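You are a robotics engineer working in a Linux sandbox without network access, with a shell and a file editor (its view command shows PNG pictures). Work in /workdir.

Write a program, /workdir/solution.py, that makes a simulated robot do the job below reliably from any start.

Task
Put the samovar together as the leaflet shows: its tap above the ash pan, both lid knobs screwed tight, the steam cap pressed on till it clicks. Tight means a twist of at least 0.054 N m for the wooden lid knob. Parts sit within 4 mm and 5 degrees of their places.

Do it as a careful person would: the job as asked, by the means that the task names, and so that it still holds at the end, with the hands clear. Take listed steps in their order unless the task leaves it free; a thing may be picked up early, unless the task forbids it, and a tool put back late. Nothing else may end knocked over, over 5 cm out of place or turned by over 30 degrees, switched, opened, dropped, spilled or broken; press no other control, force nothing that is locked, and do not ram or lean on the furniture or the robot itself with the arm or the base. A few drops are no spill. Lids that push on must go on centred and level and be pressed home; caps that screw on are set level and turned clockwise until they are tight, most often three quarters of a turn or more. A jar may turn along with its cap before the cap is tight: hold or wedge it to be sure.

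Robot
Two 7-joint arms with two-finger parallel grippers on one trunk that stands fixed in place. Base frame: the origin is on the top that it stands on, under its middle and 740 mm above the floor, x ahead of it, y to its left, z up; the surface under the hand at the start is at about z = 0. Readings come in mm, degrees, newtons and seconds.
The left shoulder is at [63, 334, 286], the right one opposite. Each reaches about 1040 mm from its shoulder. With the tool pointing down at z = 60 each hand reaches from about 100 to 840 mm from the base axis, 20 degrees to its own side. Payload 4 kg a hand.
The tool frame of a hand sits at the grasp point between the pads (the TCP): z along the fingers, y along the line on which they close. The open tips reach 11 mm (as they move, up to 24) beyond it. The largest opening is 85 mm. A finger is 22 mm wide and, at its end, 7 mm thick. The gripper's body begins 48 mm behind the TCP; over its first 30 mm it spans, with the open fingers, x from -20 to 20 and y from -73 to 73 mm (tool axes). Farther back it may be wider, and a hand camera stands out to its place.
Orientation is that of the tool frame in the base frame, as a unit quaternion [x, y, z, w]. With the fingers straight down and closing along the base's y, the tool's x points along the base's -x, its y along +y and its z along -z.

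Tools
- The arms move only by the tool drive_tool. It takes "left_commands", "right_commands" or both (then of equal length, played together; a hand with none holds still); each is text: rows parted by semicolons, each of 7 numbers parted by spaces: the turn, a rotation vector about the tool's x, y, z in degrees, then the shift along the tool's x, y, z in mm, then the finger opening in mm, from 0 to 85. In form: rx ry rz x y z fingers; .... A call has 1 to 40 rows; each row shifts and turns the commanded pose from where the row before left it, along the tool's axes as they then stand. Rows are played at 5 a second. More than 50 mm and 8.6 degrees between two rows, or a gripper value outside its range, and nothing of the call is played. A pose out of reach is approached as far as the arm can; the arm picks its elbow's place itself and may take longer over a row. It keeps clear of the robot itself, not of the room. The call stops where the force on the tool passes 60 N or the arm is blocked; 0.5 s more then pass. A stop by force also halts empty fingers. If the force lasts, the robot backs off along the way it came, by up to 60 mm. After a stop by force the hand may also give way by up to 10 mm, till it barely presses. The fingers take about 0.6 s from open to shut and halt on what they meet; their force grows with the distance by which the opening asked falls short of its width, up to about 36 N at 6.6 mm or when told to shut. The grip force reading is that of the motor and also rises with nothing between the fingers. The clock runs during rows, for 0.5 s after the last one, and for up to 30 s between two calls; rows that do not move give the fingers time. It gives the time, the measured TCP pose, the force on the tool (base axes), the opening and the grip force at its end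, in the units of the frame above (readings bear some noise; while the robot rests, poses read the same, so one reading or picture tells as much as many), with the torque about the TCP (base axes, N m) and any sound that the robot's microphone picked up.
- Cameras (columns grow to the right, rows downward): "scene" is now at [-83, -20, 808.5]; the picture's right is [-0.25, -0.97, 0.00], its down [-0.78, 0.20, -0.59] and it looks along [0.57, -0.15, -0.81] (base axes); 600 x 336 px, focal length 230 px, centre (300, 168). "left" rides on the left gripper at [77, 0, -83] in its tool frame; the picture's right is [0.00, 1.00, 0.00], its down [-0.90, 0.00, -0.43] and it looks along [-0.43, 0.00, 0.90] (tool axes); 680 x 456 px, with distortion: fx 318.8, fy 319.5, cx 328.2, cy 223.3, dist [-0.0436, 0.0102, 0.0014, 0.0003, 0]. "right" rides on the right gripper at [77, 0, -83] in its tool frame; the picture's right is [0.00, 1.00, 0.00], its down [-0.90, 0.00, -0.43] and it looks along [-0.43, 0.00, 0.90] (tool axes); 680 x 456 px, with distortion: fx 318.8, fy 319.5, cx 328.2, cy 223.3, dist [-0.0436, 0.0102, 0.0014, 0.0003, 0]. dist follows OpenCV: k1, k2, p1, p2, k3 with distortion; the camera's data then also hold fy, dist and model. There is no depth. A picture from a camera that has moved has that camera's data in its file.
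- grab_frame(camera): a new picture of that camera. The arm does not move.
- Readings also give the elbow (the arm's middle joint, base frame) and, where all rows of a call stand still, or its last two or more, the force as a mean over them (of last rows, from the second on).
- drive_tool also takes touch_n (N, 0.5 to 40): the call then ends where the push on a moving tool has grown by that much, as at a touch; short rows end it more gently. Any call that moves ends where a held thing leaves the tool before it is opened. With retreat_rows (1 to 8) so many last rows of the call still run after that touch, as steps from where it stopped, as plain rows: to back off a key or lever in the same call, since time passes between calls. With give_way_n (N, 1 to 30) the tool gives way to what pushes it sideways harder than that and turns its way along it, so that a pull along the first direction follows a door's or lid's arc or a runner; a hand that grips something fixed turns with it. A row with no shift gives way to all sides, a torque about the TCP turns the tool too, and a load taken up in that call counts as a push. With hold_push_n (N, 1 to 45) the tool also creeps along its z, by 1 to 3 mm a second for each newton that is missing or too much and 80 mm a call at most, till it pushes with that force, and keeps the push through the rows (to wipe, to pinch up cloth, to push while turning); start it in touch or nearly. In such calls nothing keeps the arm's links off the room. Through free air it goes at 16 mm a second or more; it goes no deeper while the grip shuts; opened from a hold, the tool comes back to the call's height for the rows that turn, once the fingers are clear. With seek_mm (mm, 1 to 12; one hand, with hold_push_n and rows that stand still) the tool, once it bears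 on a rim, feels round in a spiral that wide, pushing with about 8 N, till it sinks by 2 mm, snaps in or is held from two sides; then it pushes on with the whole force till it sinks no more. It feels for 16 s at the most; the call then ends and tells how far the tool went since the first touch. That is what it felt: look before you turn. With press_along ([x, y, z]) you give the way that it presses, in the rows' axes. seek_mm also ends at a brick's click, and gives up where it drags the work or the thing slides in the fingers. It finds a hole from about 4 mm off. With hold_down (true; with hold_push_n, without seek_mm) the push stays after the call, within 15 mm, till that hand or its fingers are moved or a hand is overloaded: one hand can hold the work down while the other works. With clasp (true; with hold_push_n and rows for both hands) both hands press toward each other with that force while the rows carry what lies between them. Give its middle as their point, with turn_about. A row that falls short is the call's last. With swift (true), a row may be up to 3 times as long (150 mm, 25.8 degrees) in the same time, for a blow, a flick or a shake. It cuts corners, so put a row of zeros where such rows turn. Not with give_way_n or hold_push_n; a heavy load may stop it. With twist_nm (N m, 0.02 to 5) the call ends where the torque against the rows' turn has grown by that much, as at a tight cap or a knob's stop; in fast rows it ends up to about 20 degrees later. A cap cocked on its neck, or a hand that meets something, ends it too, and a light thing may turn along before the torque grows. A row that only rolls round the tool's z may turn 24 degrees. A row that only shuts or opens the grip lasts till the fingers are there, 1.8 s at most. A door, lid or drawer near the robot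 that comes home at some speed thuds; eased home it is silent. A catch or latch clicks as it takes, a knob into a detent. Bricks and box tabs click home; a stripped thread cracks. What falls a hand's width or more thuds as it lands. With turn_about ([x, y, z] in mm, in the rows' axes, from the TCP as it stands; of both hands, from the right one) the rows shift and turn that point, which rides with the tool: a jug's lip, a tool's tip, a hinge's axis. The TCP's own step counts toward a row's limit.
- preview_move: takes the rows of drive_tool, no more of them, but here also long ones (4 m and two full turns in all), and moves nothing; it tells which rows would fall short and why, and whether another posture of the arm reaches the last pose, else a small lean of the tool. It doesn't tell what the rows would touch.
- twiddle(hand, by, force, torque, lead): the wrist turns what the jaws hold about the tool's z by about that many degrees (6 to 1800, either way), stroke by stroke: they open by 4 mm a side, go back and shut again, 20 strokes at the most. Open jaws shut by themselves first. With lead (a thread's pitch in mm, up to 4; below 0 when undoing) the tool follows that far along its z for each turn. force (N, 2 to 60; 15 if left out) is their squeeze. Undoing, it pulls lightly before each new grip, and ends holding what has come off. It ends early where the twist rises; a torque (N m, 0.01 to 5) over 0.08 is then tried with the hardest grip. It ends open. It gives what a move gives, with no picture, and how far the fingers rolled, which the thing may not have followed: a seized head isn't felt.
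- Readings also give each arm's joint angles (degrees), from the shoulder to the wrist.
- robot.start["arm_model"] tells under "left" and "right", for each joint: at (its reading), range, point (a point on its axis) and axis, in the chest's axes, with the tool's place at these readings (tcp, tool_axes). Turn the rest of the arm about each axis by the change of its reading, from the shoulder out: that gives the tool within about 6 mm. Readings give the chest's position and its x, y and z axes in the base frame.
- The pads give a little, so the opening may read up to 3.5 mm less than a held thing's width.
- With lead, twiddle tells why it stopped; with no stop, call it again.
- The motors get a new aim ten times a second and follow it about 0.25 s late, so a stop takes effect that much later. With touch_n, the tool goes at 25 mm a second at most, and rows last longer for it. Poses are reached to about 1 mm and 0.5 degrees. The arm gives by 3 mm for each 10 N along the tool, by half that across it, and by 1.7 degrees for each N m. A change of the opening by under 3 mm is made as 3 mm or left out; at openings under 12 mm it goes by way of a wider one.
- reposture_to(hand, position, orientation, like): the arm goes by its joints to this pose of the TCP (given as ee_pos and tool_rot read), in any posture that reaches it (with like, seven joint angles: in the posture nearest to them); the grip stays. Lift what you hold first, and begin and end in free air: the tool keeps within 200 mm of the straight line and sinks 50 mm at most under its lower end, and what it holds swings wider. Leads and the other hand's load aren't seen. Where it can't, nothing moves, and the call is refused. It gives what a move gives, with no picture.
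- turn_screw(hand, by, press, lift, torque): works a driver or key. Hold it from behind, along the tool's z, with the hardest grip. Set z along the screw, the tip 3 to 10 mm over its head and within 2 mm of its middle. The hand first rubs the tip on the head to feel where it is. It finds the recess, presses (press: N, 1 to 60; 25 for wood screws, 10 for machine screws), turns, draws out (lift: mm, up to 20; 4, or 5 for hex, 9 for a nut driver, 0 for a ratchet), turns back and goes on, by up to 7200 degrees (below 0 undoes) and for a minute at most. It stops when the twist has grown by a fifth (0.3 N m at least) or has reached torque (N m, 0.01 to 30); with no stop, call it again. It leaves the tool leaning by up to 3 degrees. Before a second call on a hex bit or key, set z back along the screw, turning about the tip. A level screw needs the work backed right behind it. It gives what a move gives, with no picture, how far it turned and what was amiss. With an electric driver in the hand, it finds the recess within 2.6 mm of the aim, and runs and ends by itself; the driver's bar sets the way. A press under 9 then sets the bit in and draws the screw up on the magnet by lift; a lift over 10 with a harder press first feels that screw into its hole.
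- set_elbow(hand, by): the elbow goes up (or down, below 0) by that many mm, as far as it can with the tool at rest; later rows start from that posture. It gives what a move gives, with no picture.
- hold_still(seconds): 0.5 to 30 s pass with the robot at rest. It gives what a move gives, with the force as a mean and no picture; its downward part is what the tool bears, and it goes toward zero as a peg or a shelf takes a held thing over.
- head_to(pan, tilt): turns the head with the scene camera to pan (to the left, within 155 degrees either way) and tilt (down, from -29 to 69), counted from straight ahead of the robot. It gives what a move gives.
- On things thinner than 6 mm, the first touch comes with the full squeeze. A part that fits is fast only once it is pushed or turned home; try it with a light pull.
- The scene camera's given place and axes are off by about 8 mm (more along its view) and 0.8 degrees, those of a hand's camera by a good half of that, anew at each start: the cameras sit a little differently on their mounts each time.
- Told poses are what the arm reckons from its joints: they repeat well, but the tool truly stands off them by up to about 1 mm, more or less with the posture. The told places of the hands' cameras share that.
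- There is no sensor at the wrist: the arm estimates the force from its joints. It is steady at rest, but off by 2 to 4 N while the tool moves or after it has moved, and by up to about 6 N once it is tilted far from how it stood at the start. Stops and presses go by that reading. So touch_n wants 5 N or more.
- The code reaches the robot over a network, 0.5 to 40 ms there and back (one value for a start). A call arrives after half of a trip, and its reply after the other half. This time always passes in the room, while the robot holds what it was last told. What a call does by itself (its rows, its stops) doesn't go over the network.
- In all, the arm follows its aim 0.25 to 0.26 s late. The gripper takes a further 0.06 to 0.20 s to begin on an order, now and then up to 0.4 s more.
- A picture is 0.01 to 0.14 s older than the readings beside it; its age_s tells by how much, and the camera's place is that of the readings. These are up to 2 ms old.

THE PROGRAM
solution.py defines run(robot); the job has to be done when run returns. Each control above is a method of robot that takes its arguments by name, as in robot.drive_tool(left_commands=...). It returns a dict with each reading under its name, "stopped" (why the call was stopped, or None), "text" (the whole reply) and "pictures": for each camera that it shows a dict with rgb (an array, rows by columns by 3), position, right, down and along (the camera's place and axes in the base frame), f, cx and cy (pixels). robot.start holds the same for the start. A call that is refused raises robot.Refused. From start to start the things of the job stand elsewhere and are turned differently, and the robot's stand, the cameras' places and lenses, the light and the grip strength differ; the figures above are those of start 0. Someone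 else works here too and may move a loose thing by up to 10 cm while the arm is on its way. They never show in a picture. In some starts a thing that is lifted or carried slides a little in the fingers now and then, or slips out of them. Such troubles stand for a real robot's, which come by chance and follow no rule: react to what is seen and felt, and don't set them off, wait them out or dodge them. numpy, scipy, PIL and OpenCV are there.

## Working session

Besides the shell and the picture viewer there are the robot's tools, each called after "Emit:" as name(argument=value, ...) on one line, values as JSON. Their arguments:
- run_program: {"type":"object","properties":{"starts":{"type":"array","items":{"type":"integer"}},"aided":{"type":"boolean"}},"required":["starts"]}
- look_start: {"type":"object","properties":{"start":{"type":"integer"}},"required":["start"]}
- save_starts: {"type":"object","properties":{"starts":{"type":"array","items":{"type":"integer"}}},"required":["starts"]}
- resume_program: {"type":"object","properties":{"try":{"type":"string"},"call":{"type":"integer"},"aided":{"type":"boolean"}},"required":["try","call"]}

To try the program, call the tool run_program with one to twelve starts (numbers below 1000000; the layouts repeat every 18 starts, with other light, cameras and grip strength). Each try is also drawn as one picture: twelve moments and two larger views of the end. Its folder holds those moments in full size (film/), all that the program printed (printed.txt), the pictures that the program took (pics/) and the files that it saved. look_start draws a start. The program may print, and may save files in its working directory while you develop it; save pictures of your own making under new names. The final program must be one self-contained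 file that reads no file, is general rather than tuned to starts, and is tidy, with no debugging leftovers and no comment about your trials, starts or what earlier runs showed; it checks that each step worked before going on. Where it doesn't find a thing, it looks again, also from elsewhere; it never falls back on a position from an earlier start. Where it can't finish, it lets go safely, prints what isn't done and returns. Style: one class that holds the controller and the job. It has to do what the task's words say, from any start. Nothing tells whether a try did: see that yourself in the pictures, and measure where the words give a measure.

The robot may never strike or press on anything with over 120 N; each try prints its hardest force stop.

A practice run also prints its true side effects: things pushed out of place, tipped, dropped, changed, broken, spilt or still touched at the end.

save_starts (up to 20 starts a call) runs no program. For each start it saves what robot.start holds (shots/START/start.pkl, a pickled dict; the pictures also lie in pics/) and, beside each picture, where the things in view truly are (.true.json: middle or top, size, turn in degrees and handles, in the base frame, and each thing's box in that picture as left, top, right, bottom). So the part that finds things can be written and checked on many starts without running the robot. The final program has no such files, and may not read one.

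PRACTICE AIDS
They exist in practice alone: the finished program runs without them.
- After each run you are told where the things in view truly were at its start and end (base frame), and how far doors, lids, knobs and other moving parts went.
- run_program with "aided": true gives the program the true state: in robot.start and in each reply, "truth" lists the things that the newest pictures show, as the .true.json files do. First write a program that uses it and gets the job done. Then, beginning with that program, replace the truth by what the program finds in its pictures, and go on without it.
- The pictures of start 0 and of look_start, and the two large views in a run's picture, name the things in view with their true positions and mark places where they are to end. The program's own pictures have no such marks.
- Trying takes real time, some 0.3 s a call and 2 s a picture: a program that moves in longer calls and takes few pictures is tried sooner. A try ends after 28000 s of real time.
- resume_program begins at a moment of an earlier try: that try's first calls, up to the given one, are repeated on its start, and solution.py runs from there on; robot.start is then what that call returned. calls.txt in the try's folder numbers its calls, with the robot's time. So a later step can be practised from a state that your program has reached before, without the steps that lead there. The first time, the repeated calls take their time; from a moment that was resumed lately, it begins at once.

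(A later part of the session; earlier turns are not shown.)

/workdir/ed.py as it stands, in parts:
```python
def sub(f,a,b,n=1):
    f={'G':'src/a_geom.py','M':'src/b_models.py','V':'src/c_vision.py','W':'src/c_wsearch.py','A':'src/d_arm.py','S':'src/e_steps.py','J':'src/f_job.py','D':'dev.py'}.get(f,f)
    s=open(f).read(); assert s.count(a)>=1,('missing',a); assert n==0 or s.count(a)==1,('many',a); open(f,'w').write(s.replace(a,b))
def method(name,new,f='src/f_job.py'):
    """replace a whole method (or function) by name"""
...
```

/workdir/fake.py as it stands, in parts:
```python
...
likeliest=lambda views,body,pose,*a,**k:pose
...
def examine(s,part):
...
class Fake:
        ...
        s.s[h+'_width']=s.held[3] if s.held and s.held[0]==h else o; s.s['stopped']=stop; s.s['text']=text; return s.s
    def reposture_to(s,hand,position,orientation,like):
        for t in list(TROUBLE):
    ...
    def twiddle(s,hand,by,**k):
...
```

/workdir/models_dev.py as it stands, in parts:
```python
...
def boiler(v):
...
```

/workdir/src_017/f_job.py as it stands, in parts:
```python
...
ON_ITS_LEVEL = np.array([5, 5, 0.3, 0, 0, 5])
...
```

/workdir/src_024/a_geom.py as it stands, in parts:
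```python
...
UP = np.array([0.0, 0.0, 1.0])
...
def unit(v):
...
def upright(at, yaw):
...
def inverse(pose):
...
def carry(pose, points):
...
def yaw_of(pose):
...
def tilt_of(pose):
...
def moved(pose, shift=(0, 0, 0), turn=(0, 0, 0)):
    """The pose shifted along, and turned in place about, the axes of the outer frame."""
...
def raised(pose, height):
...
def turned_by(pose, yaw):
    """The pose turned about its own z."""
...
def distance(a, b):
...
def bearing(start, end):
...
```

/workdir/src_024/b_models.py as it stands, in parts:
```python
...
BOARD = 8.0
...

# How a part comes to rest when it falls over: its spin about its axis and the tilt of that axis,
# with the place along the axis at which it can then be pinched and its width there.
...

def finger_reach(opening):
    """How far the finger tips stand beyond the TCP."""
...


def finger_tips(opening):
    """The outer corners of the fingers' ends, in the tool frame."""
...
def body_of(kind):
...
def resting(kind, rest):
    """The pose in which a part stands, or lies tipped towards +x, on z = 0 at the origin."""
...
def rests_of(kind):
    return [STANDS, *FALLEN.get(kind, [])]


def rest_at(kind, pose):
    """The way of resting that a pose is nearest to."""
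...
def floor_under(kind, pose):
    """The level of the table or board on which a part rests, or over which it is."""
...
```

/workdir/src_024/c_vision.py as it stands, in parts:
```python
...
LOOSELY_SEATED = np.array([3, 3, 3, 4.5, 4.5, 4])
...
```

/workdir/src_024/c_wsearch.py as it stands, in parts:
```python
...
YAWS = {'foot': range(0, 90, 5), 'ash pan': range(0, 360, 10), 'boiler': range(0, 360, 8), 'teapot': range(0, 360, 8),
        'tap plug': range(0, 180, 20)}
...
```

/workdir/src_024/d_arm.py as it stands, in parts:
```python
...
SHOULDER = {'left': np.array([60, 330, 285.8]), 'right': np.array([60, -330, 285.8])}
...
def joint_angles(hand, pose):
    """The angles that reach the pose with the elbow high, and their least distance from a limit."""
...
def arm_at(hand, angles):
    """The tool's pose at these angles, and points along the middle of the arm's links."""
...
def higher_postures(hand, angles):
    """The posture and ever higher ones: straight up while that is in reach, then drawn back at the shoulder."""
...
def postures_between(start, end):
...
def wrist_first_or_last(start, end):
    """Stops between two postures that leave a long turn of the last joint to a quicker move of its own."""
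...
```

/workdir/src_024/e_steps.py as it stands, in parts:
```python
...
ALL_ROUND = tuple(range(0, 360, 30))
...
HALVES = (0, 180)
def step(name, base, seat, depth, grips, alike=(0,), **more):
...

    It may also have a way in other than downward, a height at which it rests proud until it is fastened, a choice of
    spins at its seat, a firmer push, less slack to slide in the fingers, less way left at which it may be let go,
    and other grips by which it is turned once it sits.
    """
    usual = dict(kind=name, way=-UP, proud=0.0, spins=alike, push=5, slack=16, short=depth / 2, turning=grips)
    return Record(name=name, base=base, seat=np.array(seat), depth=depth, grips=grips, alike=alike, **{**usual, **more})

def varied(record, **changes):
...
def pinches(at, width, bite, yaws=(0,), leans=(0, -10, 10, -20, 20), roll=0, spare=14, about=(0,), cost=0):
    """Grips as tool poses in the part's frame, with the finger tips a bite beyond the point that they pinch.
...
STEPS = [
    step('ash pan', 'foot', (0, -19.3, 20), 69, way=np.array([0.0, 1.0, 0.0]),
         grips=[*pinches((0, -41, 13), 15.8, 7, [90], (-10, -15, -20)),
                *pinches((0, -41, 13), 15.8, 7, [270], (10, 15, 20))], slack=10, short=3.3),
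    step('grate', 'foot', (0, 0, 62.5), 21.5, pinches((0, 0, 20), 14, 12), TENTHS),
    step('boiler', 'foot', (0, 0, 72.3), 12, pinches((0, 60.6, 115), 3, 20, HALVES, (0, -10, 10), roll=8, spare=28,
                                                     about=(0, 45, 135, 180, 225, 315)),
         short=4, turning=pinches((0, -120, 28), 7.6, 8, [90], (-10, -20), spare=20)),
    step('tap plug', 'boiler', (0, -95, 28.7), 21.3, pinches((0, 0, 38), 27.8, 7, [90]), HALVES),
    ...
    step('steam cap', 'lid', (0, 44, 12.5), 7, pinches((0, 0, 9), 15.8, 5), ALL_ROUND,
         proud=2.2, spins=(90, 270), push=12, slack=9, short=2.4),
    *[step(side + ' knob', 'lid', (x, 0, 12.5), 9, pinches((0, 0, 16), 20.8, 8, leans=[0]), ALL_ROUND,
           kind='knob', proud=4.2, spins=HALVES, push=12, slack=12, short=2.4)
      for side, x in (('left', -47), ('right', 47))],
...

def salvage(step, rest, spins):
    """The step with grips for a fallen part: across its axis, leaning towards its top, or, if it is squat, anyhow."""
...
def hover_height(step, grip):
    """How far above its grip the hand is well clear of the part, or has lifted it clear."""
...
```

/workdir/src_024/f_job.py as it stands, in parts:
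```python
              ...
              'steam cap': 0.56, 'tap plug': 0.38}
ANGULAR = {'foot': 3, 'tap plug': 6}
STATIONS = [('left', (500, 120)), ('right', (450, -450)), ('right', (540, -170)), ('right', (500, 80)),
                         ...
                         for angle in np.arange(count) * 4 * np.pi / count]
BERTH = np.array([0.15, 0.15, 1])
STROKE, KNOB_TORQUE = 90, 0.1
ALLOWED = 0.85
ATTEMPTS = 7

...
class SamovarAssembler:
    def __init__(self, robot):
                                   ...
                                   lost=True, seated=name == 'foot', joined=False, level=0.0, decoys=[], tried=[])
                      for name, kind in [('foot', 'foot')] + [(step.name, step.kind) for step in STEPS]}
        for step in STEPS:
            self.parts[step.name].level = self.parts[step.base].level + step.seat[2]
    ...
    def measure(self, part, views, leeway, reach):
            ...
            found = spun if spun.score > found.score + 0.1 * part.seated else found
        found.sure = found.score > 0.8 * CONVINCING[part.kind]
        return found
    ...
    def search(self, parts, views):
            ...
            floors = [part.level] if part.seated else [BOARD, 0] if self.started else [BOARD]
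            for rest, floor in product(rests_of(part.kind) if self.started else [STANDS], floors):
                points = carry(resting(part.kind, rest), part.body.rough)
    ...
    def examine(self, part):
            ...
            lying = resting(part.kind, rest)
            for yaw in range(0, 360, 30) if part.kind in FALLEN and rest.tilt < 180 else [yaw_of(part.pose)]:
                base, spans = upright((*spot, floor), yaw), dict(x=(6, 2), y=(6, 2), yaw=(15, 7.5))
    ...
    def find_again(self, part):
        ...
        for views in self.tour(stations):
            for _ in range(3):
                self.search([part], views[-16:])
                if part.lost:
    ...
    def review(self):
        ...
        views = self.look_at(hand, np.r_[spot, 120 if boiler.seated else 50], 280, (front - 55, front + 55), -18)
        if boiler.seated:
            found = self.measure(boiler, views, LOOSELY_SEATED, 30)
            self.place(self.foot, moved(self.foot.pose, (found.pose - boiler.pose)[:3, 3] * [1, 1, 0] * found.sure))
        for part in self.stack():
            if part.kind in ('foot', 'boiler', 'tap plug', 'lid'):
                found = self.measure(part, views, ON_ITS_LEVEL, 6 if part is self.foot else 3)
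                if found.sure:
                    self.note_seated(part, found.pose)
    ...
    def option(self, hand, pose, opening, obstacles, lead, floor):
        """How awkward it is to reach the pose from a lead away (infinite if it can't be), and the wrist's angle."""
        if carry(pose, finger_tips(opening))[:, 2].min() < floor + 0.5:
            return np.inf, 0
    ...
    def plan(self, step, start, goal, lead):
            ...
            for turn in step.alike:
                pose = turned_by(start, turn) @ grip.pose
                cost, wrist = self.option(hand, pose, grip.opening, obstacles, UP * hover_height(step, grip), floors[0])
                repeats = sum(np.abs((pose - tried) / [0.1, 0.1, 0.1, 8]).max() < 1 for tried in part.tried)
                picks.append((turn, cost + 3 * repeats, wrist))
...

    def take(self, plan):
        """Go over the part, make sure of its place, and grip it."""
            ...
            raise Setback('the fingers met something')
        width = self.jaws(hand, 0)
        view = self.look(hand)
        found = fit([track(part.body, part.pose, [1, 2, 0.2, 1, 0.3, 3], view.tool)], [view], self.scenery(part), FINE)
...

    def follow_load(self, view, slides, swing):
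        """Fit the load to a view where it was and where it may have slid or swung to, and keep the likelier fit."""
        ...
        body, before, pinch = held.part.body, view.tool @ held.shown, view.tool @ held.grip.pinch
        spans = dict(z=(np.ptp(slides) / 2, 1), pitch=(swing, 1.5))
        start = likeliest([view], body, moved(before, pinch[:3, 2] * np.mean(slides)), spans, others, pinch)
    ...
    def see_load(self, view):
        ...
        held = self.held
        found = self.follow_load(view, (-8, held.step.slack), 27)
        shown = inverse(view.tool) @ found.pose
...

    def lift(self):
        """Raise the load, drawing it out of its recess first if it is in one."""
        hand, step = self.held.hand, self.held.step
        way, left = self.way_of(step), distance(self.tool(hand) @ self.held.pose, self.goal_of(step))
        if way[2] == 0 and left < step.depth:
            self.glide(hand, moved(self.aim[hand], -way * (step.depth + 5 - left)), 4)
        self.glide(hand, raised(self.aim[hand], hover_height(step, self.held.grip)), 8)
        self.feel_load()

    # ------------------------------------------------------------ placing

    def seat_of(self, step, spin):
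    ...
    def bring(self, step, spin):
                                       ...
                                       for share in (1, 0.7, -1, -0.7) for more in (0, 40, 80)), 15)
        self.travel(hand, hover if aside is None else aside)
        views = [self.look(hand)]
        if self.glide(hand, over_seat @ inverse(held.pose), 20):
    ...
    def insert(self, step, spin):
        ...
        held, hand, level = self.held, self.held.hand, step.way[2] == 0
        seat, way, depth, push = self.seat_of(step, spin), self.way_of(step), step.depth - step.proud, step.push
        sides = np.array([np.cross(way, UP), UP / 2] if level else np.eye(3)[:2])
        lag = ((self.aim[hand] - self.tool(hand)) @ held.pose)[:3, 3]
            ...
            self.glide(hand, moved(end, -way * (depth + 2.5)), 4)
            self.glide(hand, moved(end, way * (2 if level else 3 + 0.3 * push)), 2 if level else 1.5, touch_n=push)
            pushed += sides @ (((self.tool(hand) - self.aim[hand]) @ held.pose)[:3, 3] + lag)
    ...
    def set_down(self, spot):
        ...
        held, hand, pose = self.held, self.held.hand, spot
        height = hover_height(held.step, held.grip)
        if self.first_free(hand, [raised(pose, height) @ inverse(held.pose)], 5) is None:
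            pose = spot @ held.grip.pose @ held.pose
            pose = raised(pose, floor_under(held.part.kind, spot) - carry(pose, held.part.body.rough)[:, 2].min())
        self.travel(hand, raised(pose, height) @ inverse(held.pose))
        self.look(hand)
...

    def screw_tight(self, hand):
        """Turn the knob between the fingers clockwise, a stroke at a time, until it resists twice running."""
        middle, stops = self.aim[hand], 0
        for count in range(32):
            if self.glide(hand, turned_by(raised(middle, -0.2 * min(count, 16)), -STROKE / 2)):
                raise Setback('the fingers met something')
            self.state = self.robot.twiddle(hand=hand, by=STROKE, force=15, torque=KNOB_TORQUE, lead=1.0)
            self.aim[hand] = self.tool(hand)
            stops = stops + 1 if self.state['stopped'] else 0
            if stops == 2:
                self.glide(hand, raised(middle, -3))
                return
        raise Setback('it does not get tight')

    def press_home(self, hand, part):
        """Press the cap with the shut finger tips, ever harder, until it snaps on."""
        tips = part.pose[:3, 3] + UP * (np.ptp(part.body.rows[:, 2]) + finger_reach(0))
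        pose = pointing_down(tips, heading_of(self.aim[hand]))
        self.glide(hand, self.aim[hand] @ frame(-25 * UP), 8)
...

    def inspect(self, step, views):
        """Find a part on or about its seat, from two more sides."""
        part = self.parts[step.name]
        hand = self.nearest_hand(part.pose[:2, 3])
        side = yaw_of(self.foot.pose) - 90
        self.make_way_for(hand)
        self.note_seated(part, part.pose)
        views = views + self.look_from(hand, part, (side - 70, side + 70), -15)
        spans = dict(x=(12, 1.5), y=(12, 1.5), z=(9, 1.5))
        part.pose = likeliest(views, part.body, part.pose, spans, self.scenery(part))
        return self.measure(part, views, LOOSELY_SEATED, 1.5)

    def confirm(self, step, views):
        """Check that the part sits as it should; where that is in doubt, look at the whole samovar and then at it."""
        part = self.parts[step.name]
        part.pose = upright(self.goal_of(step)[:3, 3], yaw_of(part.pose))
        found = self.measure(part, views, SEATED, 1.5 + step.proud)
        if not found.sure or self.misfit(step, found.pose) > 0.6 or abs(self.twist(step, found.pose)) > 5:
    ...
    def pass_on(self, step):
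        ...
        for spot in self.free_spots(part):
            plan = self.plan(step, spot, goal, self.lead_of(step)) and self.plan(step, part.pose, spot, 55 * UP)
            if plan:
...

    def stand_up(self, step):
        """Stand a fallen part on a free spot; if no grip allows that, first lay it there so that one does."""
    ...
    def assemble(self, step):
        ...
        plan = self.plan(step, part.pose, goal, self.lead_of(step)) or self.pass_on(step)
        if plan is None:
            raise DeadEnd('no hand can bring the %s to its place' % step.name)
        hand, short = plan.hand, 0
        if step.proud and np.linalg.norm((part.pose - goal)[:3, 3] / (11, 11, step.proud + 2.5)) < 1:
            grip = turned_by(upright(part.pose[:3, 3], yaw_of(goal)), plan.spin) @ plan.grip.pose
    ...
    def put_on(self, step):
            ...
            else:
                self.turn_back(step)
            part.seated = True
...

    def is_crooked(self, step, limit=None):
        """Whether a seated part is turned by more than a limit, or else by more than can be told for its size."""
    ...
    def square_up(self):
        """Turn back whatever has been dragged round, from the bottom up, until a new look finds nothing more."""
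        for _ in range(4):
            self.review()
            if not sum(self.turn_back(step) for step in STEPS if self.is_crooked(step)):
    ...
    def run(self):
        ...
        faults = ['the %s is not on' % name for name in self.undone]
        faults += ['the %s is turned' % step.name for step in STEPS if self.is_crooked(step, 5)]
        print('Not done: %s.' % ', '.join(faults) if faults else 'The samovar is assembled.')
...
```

```bash
cd /workdir && cat > /tmp/e1.py <<'E'
from ed import *
# ---- rests and grips
s=open('src/b_models.py').read()
a=s.index("# How a part comes to rest"); b=s.index("def finger_reach")
s=s[:a]+'''# How a part can come to rest when it falls over: its spin about its axis and the tilt of that axis.
Rest = namedtuple('Rest', 'spin tilt')
STANDS = Rest(0, 0)
FALLEN = {'ash pan': [(-90, 90), (-3, 90), (183, 90), (-90, 177)], 'grate': [(0, 144)],
          'boiler': [(24, 66), (156, 66), (-33, 69), (-147, 69), (-51, 82), (-129, 82), (54, 112), (126, 112)],
          'tap plug': [(0, 78), (90, 100)], 'flue pipe': [(0, 92)], 'steam cap': [(0, 90), (0, 141)],
          'knob': [(0, 90), (0, 57), (0, 124)], 'crown': [(0, 66), (0, 180)], 'strainer': [(0, 78), (0, 180)],
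          'teapot': [(spin, 67) for spin in (57, -57, 129, -129)], 'teapot lid': [(0, 135)]}
# Tilts from which a part, when let go, tips on to its base or its side by itself.
TIPPING = {'grate': (20, 40), 'teapot lid': (20, 40), 'crown': (85,)}


'''+s[b:]
open('src/b_models.py','w').write(s)
sub('M',"return [STANDS, *FALLEN.get(kind, [])]","return [STANDS, *[Rest(*angles) for angles in FALLEN.get(kind, [])]]")
s=open('src/e_steps.py').read()
a=s.index("def salvage")
s=s[:a]+'''# Where else a part can be pinched: the point, the width there, the yaws and the roll of the closing line,
# and the turns about the part's axis at which the same holds.
SITES = {'ash pan': [((0, -41, 13), 15.8, (90, 270), roll, (0,)) for roll in (0, 90)]
         + [((0, 10, 11), 58.4, (90, 270), 0, (0,))],
         'tap plug': [((0, 0, 42), 5.2, (0,), 0, HALVES), ((0, 0, 38), 27.8, (90,), 0, HALVES),
                      ((0, 0, 19.5), 16.8, (0,), 0, ALL_ROUND)],
         'boiler': [((0, 60, 119), 5, HALVES, 8, ALL_ROUND)],
         'teapot': [((x, 0, 38), width, HALVES, 0, (0,)) for x, width in ((66, 8), (-61, 11))],
         **{kind: [((0, 0, z), width, (0,), 0, ALL_ROUND) for z, width in sites] for kind, sites in {
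             'grate': [(20, 14), (2.3, 72.6)], 'flue pipe': [(z, 41.8) for z in (110, 138, 75, 38)],
             'lid': [(16, 49.6)], 'steam cap': [(9.5, 15.8)], 'knob': [(16, 20.8)], 'crown': [(36, 76.6), (7, 49.2)],
             'strainer': [(36.2, 53.8), (15, 44.5)], 'teapot lid': [(24, 13.4), (7, 52)]}.items()}}


@lru_cache(maxsize=None)
def all_grips(kind):
    return [varied(grip, cost=rank, bias=np.eye(4)) for rank, (at, width, yaws, roll, about) in enumerate(SITES[kind])
            for grip in pinches(at, width, 6, yaws, range(-165, 181, 15), roll, 12, about)]


def leaves_room(points, grip):
    """Whether a part's points, given in the tool frame, lie where neither the fingers nor the palm go."""
    x, y, z = np.abs(points[:, 0]), np.abs(points[:, 1]), finger_reach(grip.width) - points[:, 2]
    fingers = (x < 11) & (z > 0) & (y > grip.width / 2 + 1.8) & (y < grip.opening / 2 + 15)
    return not (fingers | (z > 40) & (x < 21 + 1.2 * (z - 40)) & (y < 80)).any()


def salvage(step, pose, goal):
    """The step with all grips that a part allows as it rests now, for bringing it to rest like the goal."""
    grips, floor = [], floor_under(step.kind, pose)
    for grip in all_grips(step.kind):
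        tool = pose @ grip.pose
        slant, slope = 180 - tilt_of(tool), abs(tool[2, 1])
        if slant < 70 and slope < 0.75:
            rise = max(0, floor + 1.5 - carry(tool, finger_tips(grip.width) + finger_tips(grip.opening))[:, 2].min())
            held = inverse(pose) @ raised(tool, rise)
            if rise < 7 and leaves_room(carry(inverse(held), body_of(step.kind).skin), grip):
                grips.append(varied(grip, pose=held, cost=grip.cost + rise / 2 + slant / 20 + 20 * slope))
    any_spin = tilt_of(goal) < 1 or len(step.alike) > 2
    return varied(step, grips=grips, alike=(0,), spins=ALL_ROUND if any_spin else (0,))


def approach(step, grip, pose):
    """From the grip on a part to where the hand is well clear of it: upward, as far as the closing line allows."""
    tool = pose @ grip.pose
    height = carry(pose, body_of(step.kind).rows[:, :3])[:, 2].max() + 45 - tool[2, 3]
    return unit(UP - tool[:3, 1] * tool[2, 1]) * max(height, 12 - step.depth * step.way[2])
'''
open('src/e_steps.py','w').write(s)
sub('S','''    spins at its seat, a firmer push, less slack to slide in the fingers, less way left at which it may be let go,
    and other grips by which it is turned once it sits.
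    """
    usual = dict(kind=name, way=-UP, proud=0.0, spins=alike, push=5, slack=16, short=depth / 2, turning=grips)''',
'''    spins at its seat, a firmer push, another aim beyond its seat or short of it, less slack to slide in the fingers,
    another way left at which it may be let go, and a place where one finger nudges it round once it sits.
    """
    usual = dict(kind=name, way=-UP, proud=0.0, spins=alike, push=5, beyond=4.5, slack=16, short=depth / 2, nudges=[])''')
sub('S',"(10, 15, 20))], slack=10, short=3.3)","(10, 15, 20))], beyond=2, slack=10, short=3.3)")
sub('S',"         short=4, turning=pinches((0, -120, 28), 7.6, 8, [90], (-10, -20), spare=20)),","         spins=(1,), beyond=-5, short=7.5, nudges=pinches((0, -120, 28), 8.5, 8, [90], (-10, -20), spare=20)),")
sub('S',"push=12, slack=9","push=12, beyond=6.6, slack=9")
sub('S',"push=12, slack=12","push=12, beyond=6.6, slack=12")

# ---- moving
method('travel','''    def way_to(self, hand, goal, rises=(7, 7), least=8):
        """Postures that lead to a pose, by way of as few higher ones as the things around allow; None if none do."""
        here, (there, margin) = np.array(self.state[hand + '_joint angles']), joint_angles(hand, goal)
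        if margin < 1:
            return None
        obstacles = self.obstacles()
        ample = min(28, 0.7 * self.room_at(hand, here, obstacles), 0.7 * self.room_at(hand, there, obstacles))
        ups, downs = higher_postures(hand, here), higher_postures(hand, there)

        @lru_cache(maxsize=None)
        def is_clear(a, b, needed):
            return all(self.room_at(hand, angles, obstacles) >= needed for angles in postures_between(a, b))

        ways = [[*ups[:up + 1:max(up * direct, 1)], *between, *downs[down::-max(down * direct, 1)]]
                for up, down in sorted(product(*map(range, rises)), key=sum) for direct in (1, 0)
                for between in wrist_first_or_last(ups[up], downs[down])]
        return next((way for needed in (ample, min(ample, least)) for way in ways
                     if all(is_clear(a, b, needed) for a, b in zip(way, way[1:]))), None)

    def follow(self, hand, way, goal):
        for before, angles in zip(way, way[1:]):
            if before[:6] == angles[:6]:
                self.roll(hand, angles[6] - before[6])
            else:
                self.reposture(hand, goal if angles is way[-1] else arm_at(hand, angles)[0], angles)
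            self.feel_load()

    def travel(self, hand, goal):
        way = self.way_to(hand, goal)
        if way is None:
            raise Setback('there is no clear way')
        self.follow(hand, way, goal)
        self.glide(hand, goal)

    def carry_low(self, hand, goal):
        """Take the load towards a high goal for as far as it can go just over the table, where it can't fall far."""
        back = (self.aim[hand] - goal)[:3, 3]
        for rises, share in product((0, 1), (0, 0.12, 0.24, 0.36, 0.48, 0.6, 0.72)):
            stop = moved(goal, back * [share, share, 1] + 60 * rises * UP)
            useful = np.linalg.norm(back[:2]) * (1 - share) > 50 and stop[2, 3] < goal[2, 3] - 30
            if useful and self.first_free(hand, [raised(stop, 20)], 40) is not None:
                way = self.way_to(hand, stop, (rises + 1, 1), 15)
                if way:
                    return self.follow(hand, way, stop)
''')
method('reposture','''    def reposture(self, hand, pose, angles, halvings=2):
        """Go to a posture by the joints; in halves, where the whole swing is refused."""
        try:
            self.state = self.robot.reposture_to(hand=hand, position=pose[:3, 3].tolist(), like=list(angles),
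                                                 orientation=Rotation.from_matrix(pose[:3, :3]).as_quat().tolist())
        except self.robot.Refused:
            if not halvings:
                raise
            halfway = (np.add(self.state[hand + '_joint angles'], angles) / 2).tolist()
            self.reposture(hand, arm_at(hand, halfway)[0], halfway, halvings - 1)
            return self.reposture(hand, pose, angles, halvings - 1)
        self.aim[hand] = self.tool(hand) if self.state['stopped'] else pose
        if self.state['stopped']:
            self.feel_load()
            raise Setback('the arm was stopped')
''')
sub('J',"BERTH = np.array([0.15, 0.15, 1])\nSTROKE, KNOB_TORQUE = 90, 0.1\n","SLANTS = [(0, 0, 0)] + [tilt * upright((0, 0, 0), yaw)[:3, 0] for tilt in (5, 10) for yaw in range(0, 360, 45)]\nCARRY_HEIGHT = 25\nSTROKE, KNOB_TORQUE = 60, 0.075\n")
sub('J',"ATTEMPTS = 7","ATTEMPTS = 12")
# ---- seeing
sub('J',"found.sure = found.score > 0.8 * CONVINCING[part.kind]","found.sure = found.score > (0.6 if part.seated and part.kind in FASTENED else 0.8) * CONVINCING[part.kind]")
sub('J',"ANGULAR = {","FASTENED = ('steam cap', 'knob')\nANGULAR = {")
sub('J',"product(rests_of(part.kind) if self.started else [STANDS], floors)","product(rests_of(part.kind) if self.started and not part.seated else [STANDS], floors)")
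sub('J','''            for yaw in range(0, 360, 30) if part.kind in FALLEN and rest.tilt < 180 else [yaw_of(part.pose)]:''',
'''            for yaw in range(0, 360, 30) if rest.tilt % 180 or part.kind in YAWS else [yaw_of(part.pose)]:''')
sub('J','''        if boiler.seated:
            found = self.measure(boiler, views, LOOSELY_SEATED, 30)
            self.place(self.foot, moved(self.foot.pose, (found.pose - boiler.pose)[:3, 3] * [1, 1, 0] * found.sure))
        for part in self.stack():
            if part.kind in ('foot', 'boiler', 'tap plug', 'lid'):
                found = self.measure(part, views, ON_ITS_LEVEL, 6 if part is self.foot else 3)
''','''        found = self.measure(boiler, views, LOOSELY_SEATED, 30) if boiler.seated else None
        reach = 6 if found and found.sure else 21
        if found and found.sure:
            self.place(self.foot, moved(self.foot.pose, (found.pose - boiler.pose)[:3, 3] * [1, 1, 0]))
        for part in self.stack():
            if part.kind in ('foot', 'boiler', 'tap plug', 'lid'):
                found = self.measure(part, views, ON_ITS_LEVEL, reach if part is self.foot else 3)
''')
# ---- planning
sub('J',"if carry(pose, finger_tips(opening))[:, 2].min() < floor + 0.5:","if tilt_of(pose) < 105 or carry(pose, finger_tips(opening))[:, 2].min() < floor + 0.5:")
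sub('J','''                pose = turned_by(start, turn) @ grip.pose
                cost, wrist = self.option(hand, pose, grip.opening, obstacles, UP * hover_height(step, grip), floors[0])
''','''                pose, above = turned_by(start, turn) @ grip.pose, approach(step, grip, turned_by(start, turn))
                cost, wrist = self.option(hand, pose, grip.opening, obstacles, above, floors[0])
''')
# ---- taking
s=open('src/f_job.py').read()
a=s.index("    def take(self, plan)"); b=s.index("        width = self.jaws(hand, 0)\n")
s=s[:a]+'''    def reach_for(self, plan):
        """Go over the part, make sure of its place, and bring the open fingers to either side of it."""
        part, hand, grip = self.parts[plan.step.name], plan.hand, plan.grip
        part.pose = turned_by(part.pose, plan.turn)
        above = approach(plan.step, grip, part.pose)
        self.make_way_for(hand)
        self.opening[hand] = grip.opening
        part.tried.append(part.pose @ grip.pose)
        self.travel(hand, moved(part.pose @ grip.pose, above))
        found = self.measure(part, [self.look(hand)], ON_ITS_LEVEL, 12)
        if not found.sure:
            self.miss(part)
        change = inverse(part.pose) @ found.pose
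        self.place(part, found.pose)
        if np.linalg.norm(change[:3, 3]) > 6 or abs(yaw_of(change)) > 15:
            raise Setback('it stands a little differently than was thought')
        self.glide(hand, moved(part.pose @ grip.pose, above - 15 * unit(above)), 6)
        if self.glide(hand, part.pose @ grip.pose, 5, touch_n=8):
            raise Setback('the fingers met something')

    def take(self, plan):
        """Grip the part, and note how it sits in the fingers."""
        part, step, hand, grip = self.parts[plan.step.name], plan.step, plan.hand, plan.grip
        self.reach_for(plan)
'''+s[b:]
open('src/f_job.py','w').write(s)
sub('J',"def follow_load(self, view, slides, swing):","def follow_load(self, view, slides, swing, aside=0):")
sub('J',"spans = dict(z=(np.ptp(slides) / 2, 1), pitch=(swing, 1.5))","spans = dict(x=(aside, 1.5), z=(np.ptp(slides) / 2, 1), pitch=(swing, 1.5))")
sub('J',"found = self.follow_load(view, (-8, held.step.slack), 27)","found = self.follow_load(view, (-8, held.step.slack), 27, 6)")
method('lift','''    def lift(self):
        """Raise the load clear, drawing it out of its recess first if it is in one."""
        hand, step = self.held.hand, self.held.step
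        pose, way = self.tool(hand) @ self.held.pose, self.way_of(step)
        left, bottom = distance(pose, self.goal_of(step)), carry(pose, self.held.part.body.rough)[:, 2].min()
        if way[2] == 0 and left < step.depth:
            self.glide(hand, moved(self.aim[hand], -way * (step.depth + 5 - left)), 4)
        height = BOARD + CARRY_HEIGHT - bottom if bottom < BOARD + 6 else max(35, 12 - step.depth * way[2])
        self.glide(hand, raised(self.aim[hand], height), 8)
        self.feel_load()
''')
sub('J',"        self.travel(hand, hover if aside is None else aside)\n","        self.carry_low(hand, hover if aside is None else aside)\n        self.travel(hand, hover if aside is None else aside)\n")
sub('J','''        seat, way, depth, push = self.seat_of(step, spin), self.way_of(step), step.depth - step.proud, step.push
''','''        seat, way, depth = self.seat_of(step, spin), self.way_of(step), step.depth - step.proud
''')
sub('J',"self.glide(hand, moved(end, way * (2 if level else 3 + 0.3 * push)), 2 if level else 1.5, touch_n=push)","self.glide(hand, moved(end, way * step.beyond), 2 if level else 1.5, touch_n=step.push)")
sub('J','''        height = hover_height(held.step, held.grip)
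        if self.first_free(hand, [raised(pose, height) @ inverse(held.pose)], 5) is None:''','''        if self.first_free(hand, [raised(pose, CARRY_HEIGHT) @ inverse(held.pose)], 5) is None:''')
sub('J',"self.travel(hand, raised(pose, height) @ inverse(held.pose))","self.travel(hand, raised(pose, CARRY_HEIGHT) @ inverse(held.pose))")
method('screw_tight','''    def screw_tight(self, hand):
        """Turn the knob between the fingers clockwise, a stroke at a time, until it resists twice running.

        A light squeeze drags the lid round least; a firmer one is used if the knob should long have been tight.
        """
        middle, stops = self.aim[hand], 0
        for count in range(48):
            if self.glide(hand, turned_by(raised(middle, -min(0.135 * count, 3.2)), -STROKE / 2)):
                raise Setback('the fingers met something')
            self.state = self.robot.twiddle(hand=hand, by=STROKE, force=6 if count < 28 else 15, torque=KNOB_TORQUE,
                                            lead=1.0)
            self.aim[hand] = self.tool(hand)
            stops = stops + 1 if self.state['stopped'] else 0
            if stops == 2:
                self.glide(hand, raised(middle, -3))
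                return
        raise Setback('it does not get tight')
''')
method('inspect','''    def inspect(self, step, views):
        """Find a part on or about its seat, level or askew, from two more sides."""
        part, fits = self.parts[step.name], []
        hand = self.nearest_hand(part.pose[:2, 3])
        side = yaw_of(self.foot.pose) - 90
        self.make_way_for(hand)
        self.note_seated(part, part.pose)
        views, level = views + self.look_from(hand, part, (side - 70, side + 70), -15), part.pose
        for slant in SLANTS:
            pace = 2.5 if fits else 1.5
            spans = dict(x=(12.5, pace), y=(12.5, pace), z=(10, pace))
            part.pose = likeliest(views, part.body, moved(level, 2 * UP, slant), spans, self.scenery(part))
            fits.append(self.measure(part, views, LOOSELY_SEATED, 1.5))
            if fits[0].sure and self.misfit(step, fits[0].pose) < 0.6:
                break
        return max(fits, key=lambda found: found.score * (1.08 if found is fits[0] else 1))
''')
method('stand_up','''    def lay_down(self, step, spots):
        """Lay a fallen part on one of the spots so that it can be stood up from there; tells whether that could be."""
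        part = self.parts[step.name]
        rest, tipping = rest_at(part.kind, part.pose), [Rest(0, tilt) for tilt in TIPPING.get(part.kind, ())]
        rests = [then for then in rests_of(part.kind)[1:2] + tipping if then.tilt < rest.tilt + 5 and then != rest]
        for then, spot, turn in product([*rests, rest], spots, (0, 60, -60, 120, -120)):
            inward = bearing(spot[:2, 3], SHOULDER[self.nearest_hand(spot[:2, 3])])
            lying = upright(spot[:3, 3], inward + turn) @ resting(part.kind, then)
            plan = self.plan(salvage(step, part.pose, lying), part.pose, raised(lying, 2), SET_DOWN)
            if plan and (not 45 < then.tilt < 105 or self.plan_standing(step, lying, spot)):
                self.move_to(lying, plan)
                return True
        return False

    def plan_standing(self, step, pose, spot):
        return self.plan(salvage(step, pose, spot), pose, raised(spot, 4), SET_DOWN)

    def stand_up(self, step):
        """Stand a fallen or hemmed-in part on a free spot; if no grip allows that, get it a step nearer to that."""
        part = self.parts[step.name]
        spots = self.free_spots(part)
        for spot in spots:
            plan = self.plan_standing(step, part.pose, spot)
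            if plan:
                return self.move_to(spot, plan)
        if not self.lay_down(step, spots):
            raise DeadEnd('the %s is where no hand can take it' % step.name)
        self.examine(part)
        self.locate(step)
''')
sub('J',"and self.plan(step, part.pose, spot, 55 * UP)","and self.plan(step, part.pose, spot, SET_DOWN)")
sub('J',"CARRY_HEIGHT = 25\n","CARRY_HEIGHT = 25\nSET_DOWN = 55 * UP\n")
sub('J','''        if plan is None:
            raise DeadEnd('no hand can bring the %s to its place' % step.name)
''','''        if plan is None:
            self.stand_up(step)
            raise Setback('it had to be moved aside first')
''')
sub('J',"            for _ in range(3):\n                if rest_at","            for _ in range(4):\n                if rest_at")
method('is_crooked','''    def is_crooked(self, step):
        """Whether a seated part is turned by more than can be told for its size, or let pass for the boiler."""
        part = self.parts[step.name]
        limit = 3 if step.nudges else 2 if np.ptp(part.body.rough[:, 0]) > 100 else 3.5
        return part.seated and abs(self.twist(step, part.pose)) > limit
''')
sub('J',"for step in STEPS if self.is_crooked(step, 5)]","for step in STEPS\n                   if step.name not in self.undone and abs(self.twist(step, self.parts[step.name].pose)) > 5]")
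method('turn_back','''    def turn_about(self, hand, axis, angle):
        count, axis = int(np.clip(abs(angle), 2, 39)), inverse(self.aim[hand]) @ axis
        self.drive(hand, [turned_by(axis, angle / count) @ inverse(axis)] * count + [np.eye(4)])

    def turn_back(self, step):
        """Turn a seated part on the spot until it faces as it should; tells whether a hand could get at it."""
        part = self.parts[step.name]
        goal = turned_by(part.pose, -self.twist(step, part.pose))
        plan = self.plan(varied(step, grips=step.nudges or step.grips, alike=(0,), spins=(0,)), part.pose, goal, 40 * UP)
        if plan is None:
            return False
        if step.nudges:
            self.reach_for(plan)
            twist, gap = self.twist(step, part.pose), (self.state[plan.hand + '_width'] - plan.grip.width) / 2
            play = np.copysign(np.degrees(gap / np.linalg.norm(plan.grip.pose[:2, 3])), twist)
            self.turn_about(plan.hand, part.pose, -twist - play)
            self.place(part, turned_by(part.pose, -twist))
            self.turn_about(plan.hand, part.pose, play)
        else:
            self.take(plan)
            try:
                self.turn_about(plan.hand, part.pose, -self.twist(step, part.pose))
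            finally:
                self.let_go()
        self.withdraw(plan.hand)
        return True
''')
E
cat ed.py; python /tmp/e1.py && grep -n "hover_height" src/*.py dev.py fake.py; awk 'length>120 {print FILENAME": "FNR}' src/*.py
```

```text
def sub(f,a,b,n=1):
    f={'G':'src/a_geom.py','M':'src/b_models.py','V':'src/c_vision.py','W':'src/c_wsearch.py','A':'src/d_arm.py','S':'src/e_steps.py','J':'src/f_job.py','D':'dev.py'}.get(f,f)
    s=open(f).read(); assert s.count(a)>=1,('missing',a); assert n==0 or s.count(a)==1,('many',a); open(f,'w').write(s.replace(a,b))
def method(name,new,f='src/f_job.py'):
    """replace a whole method (or function) by name"""
    import re
    s=open(f).read(); m=re.search(r'^( *)def %s\(.*?\n(?=\n*(?:\1(?:def |# -|@)|def |class |# -|[A-Z_]+ = )|\Z)'%name,s,re.S|re.M); assert m,name
    open(f,'w').write(s[:m.start()]+new.lstrip('\n')+s[m.end():])
src/f_job.py: 890
```

```bash
cd /workdir && ls && wc -l src/*.py dev.py fake.py && awk 'length>120 {print FILENAME": "FNR}' src/*.py
```

```text
ag.py
ba.py
base_dev.py
build.py
dat.py
dev.py
ed.py
el.py
fake.py
fin.py
kin0.py
l2.sh
leaf.py
lg.py
ln.sh
models_dev.py
models_init.py
mont.py
mounts.pkl
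mv.py
off.py
ov.py
pics
pos.pkl
refine.py
rests.py
runs
sc.py
shots
sl.py
solution.py
src
src_016
src_017
src_018
src_024
start0
t1.py
t10.py
t11.py
t12.py
t13.py
t14.py
t15.py
t16.py
t17.py
t18.py
t19.py
t2.py
t20.py
t21.py
t22.py
t23.py
t24.py
t25.py
t3.py
t4.py
t5.py
t6.py
t7.py
t8.py
t9.py
tmp1.py
v1.py
v2.py
x1.py
x2.py
x3.py
x4.py
x5.py
x6.py
x7.py
x8.py
x9.py
xa.py
yw.py
   227 src/a_geom.py
   176 src/b_models.py
   202 src/c_vision.py
   160 src/c_wsearch.py
    89 src/d_arm.py
   109 src/e_steps.py
   985 src/f_job.py
   119 dev.py
   127 fake.py
  2194 total
src/f_job.py: 890
```

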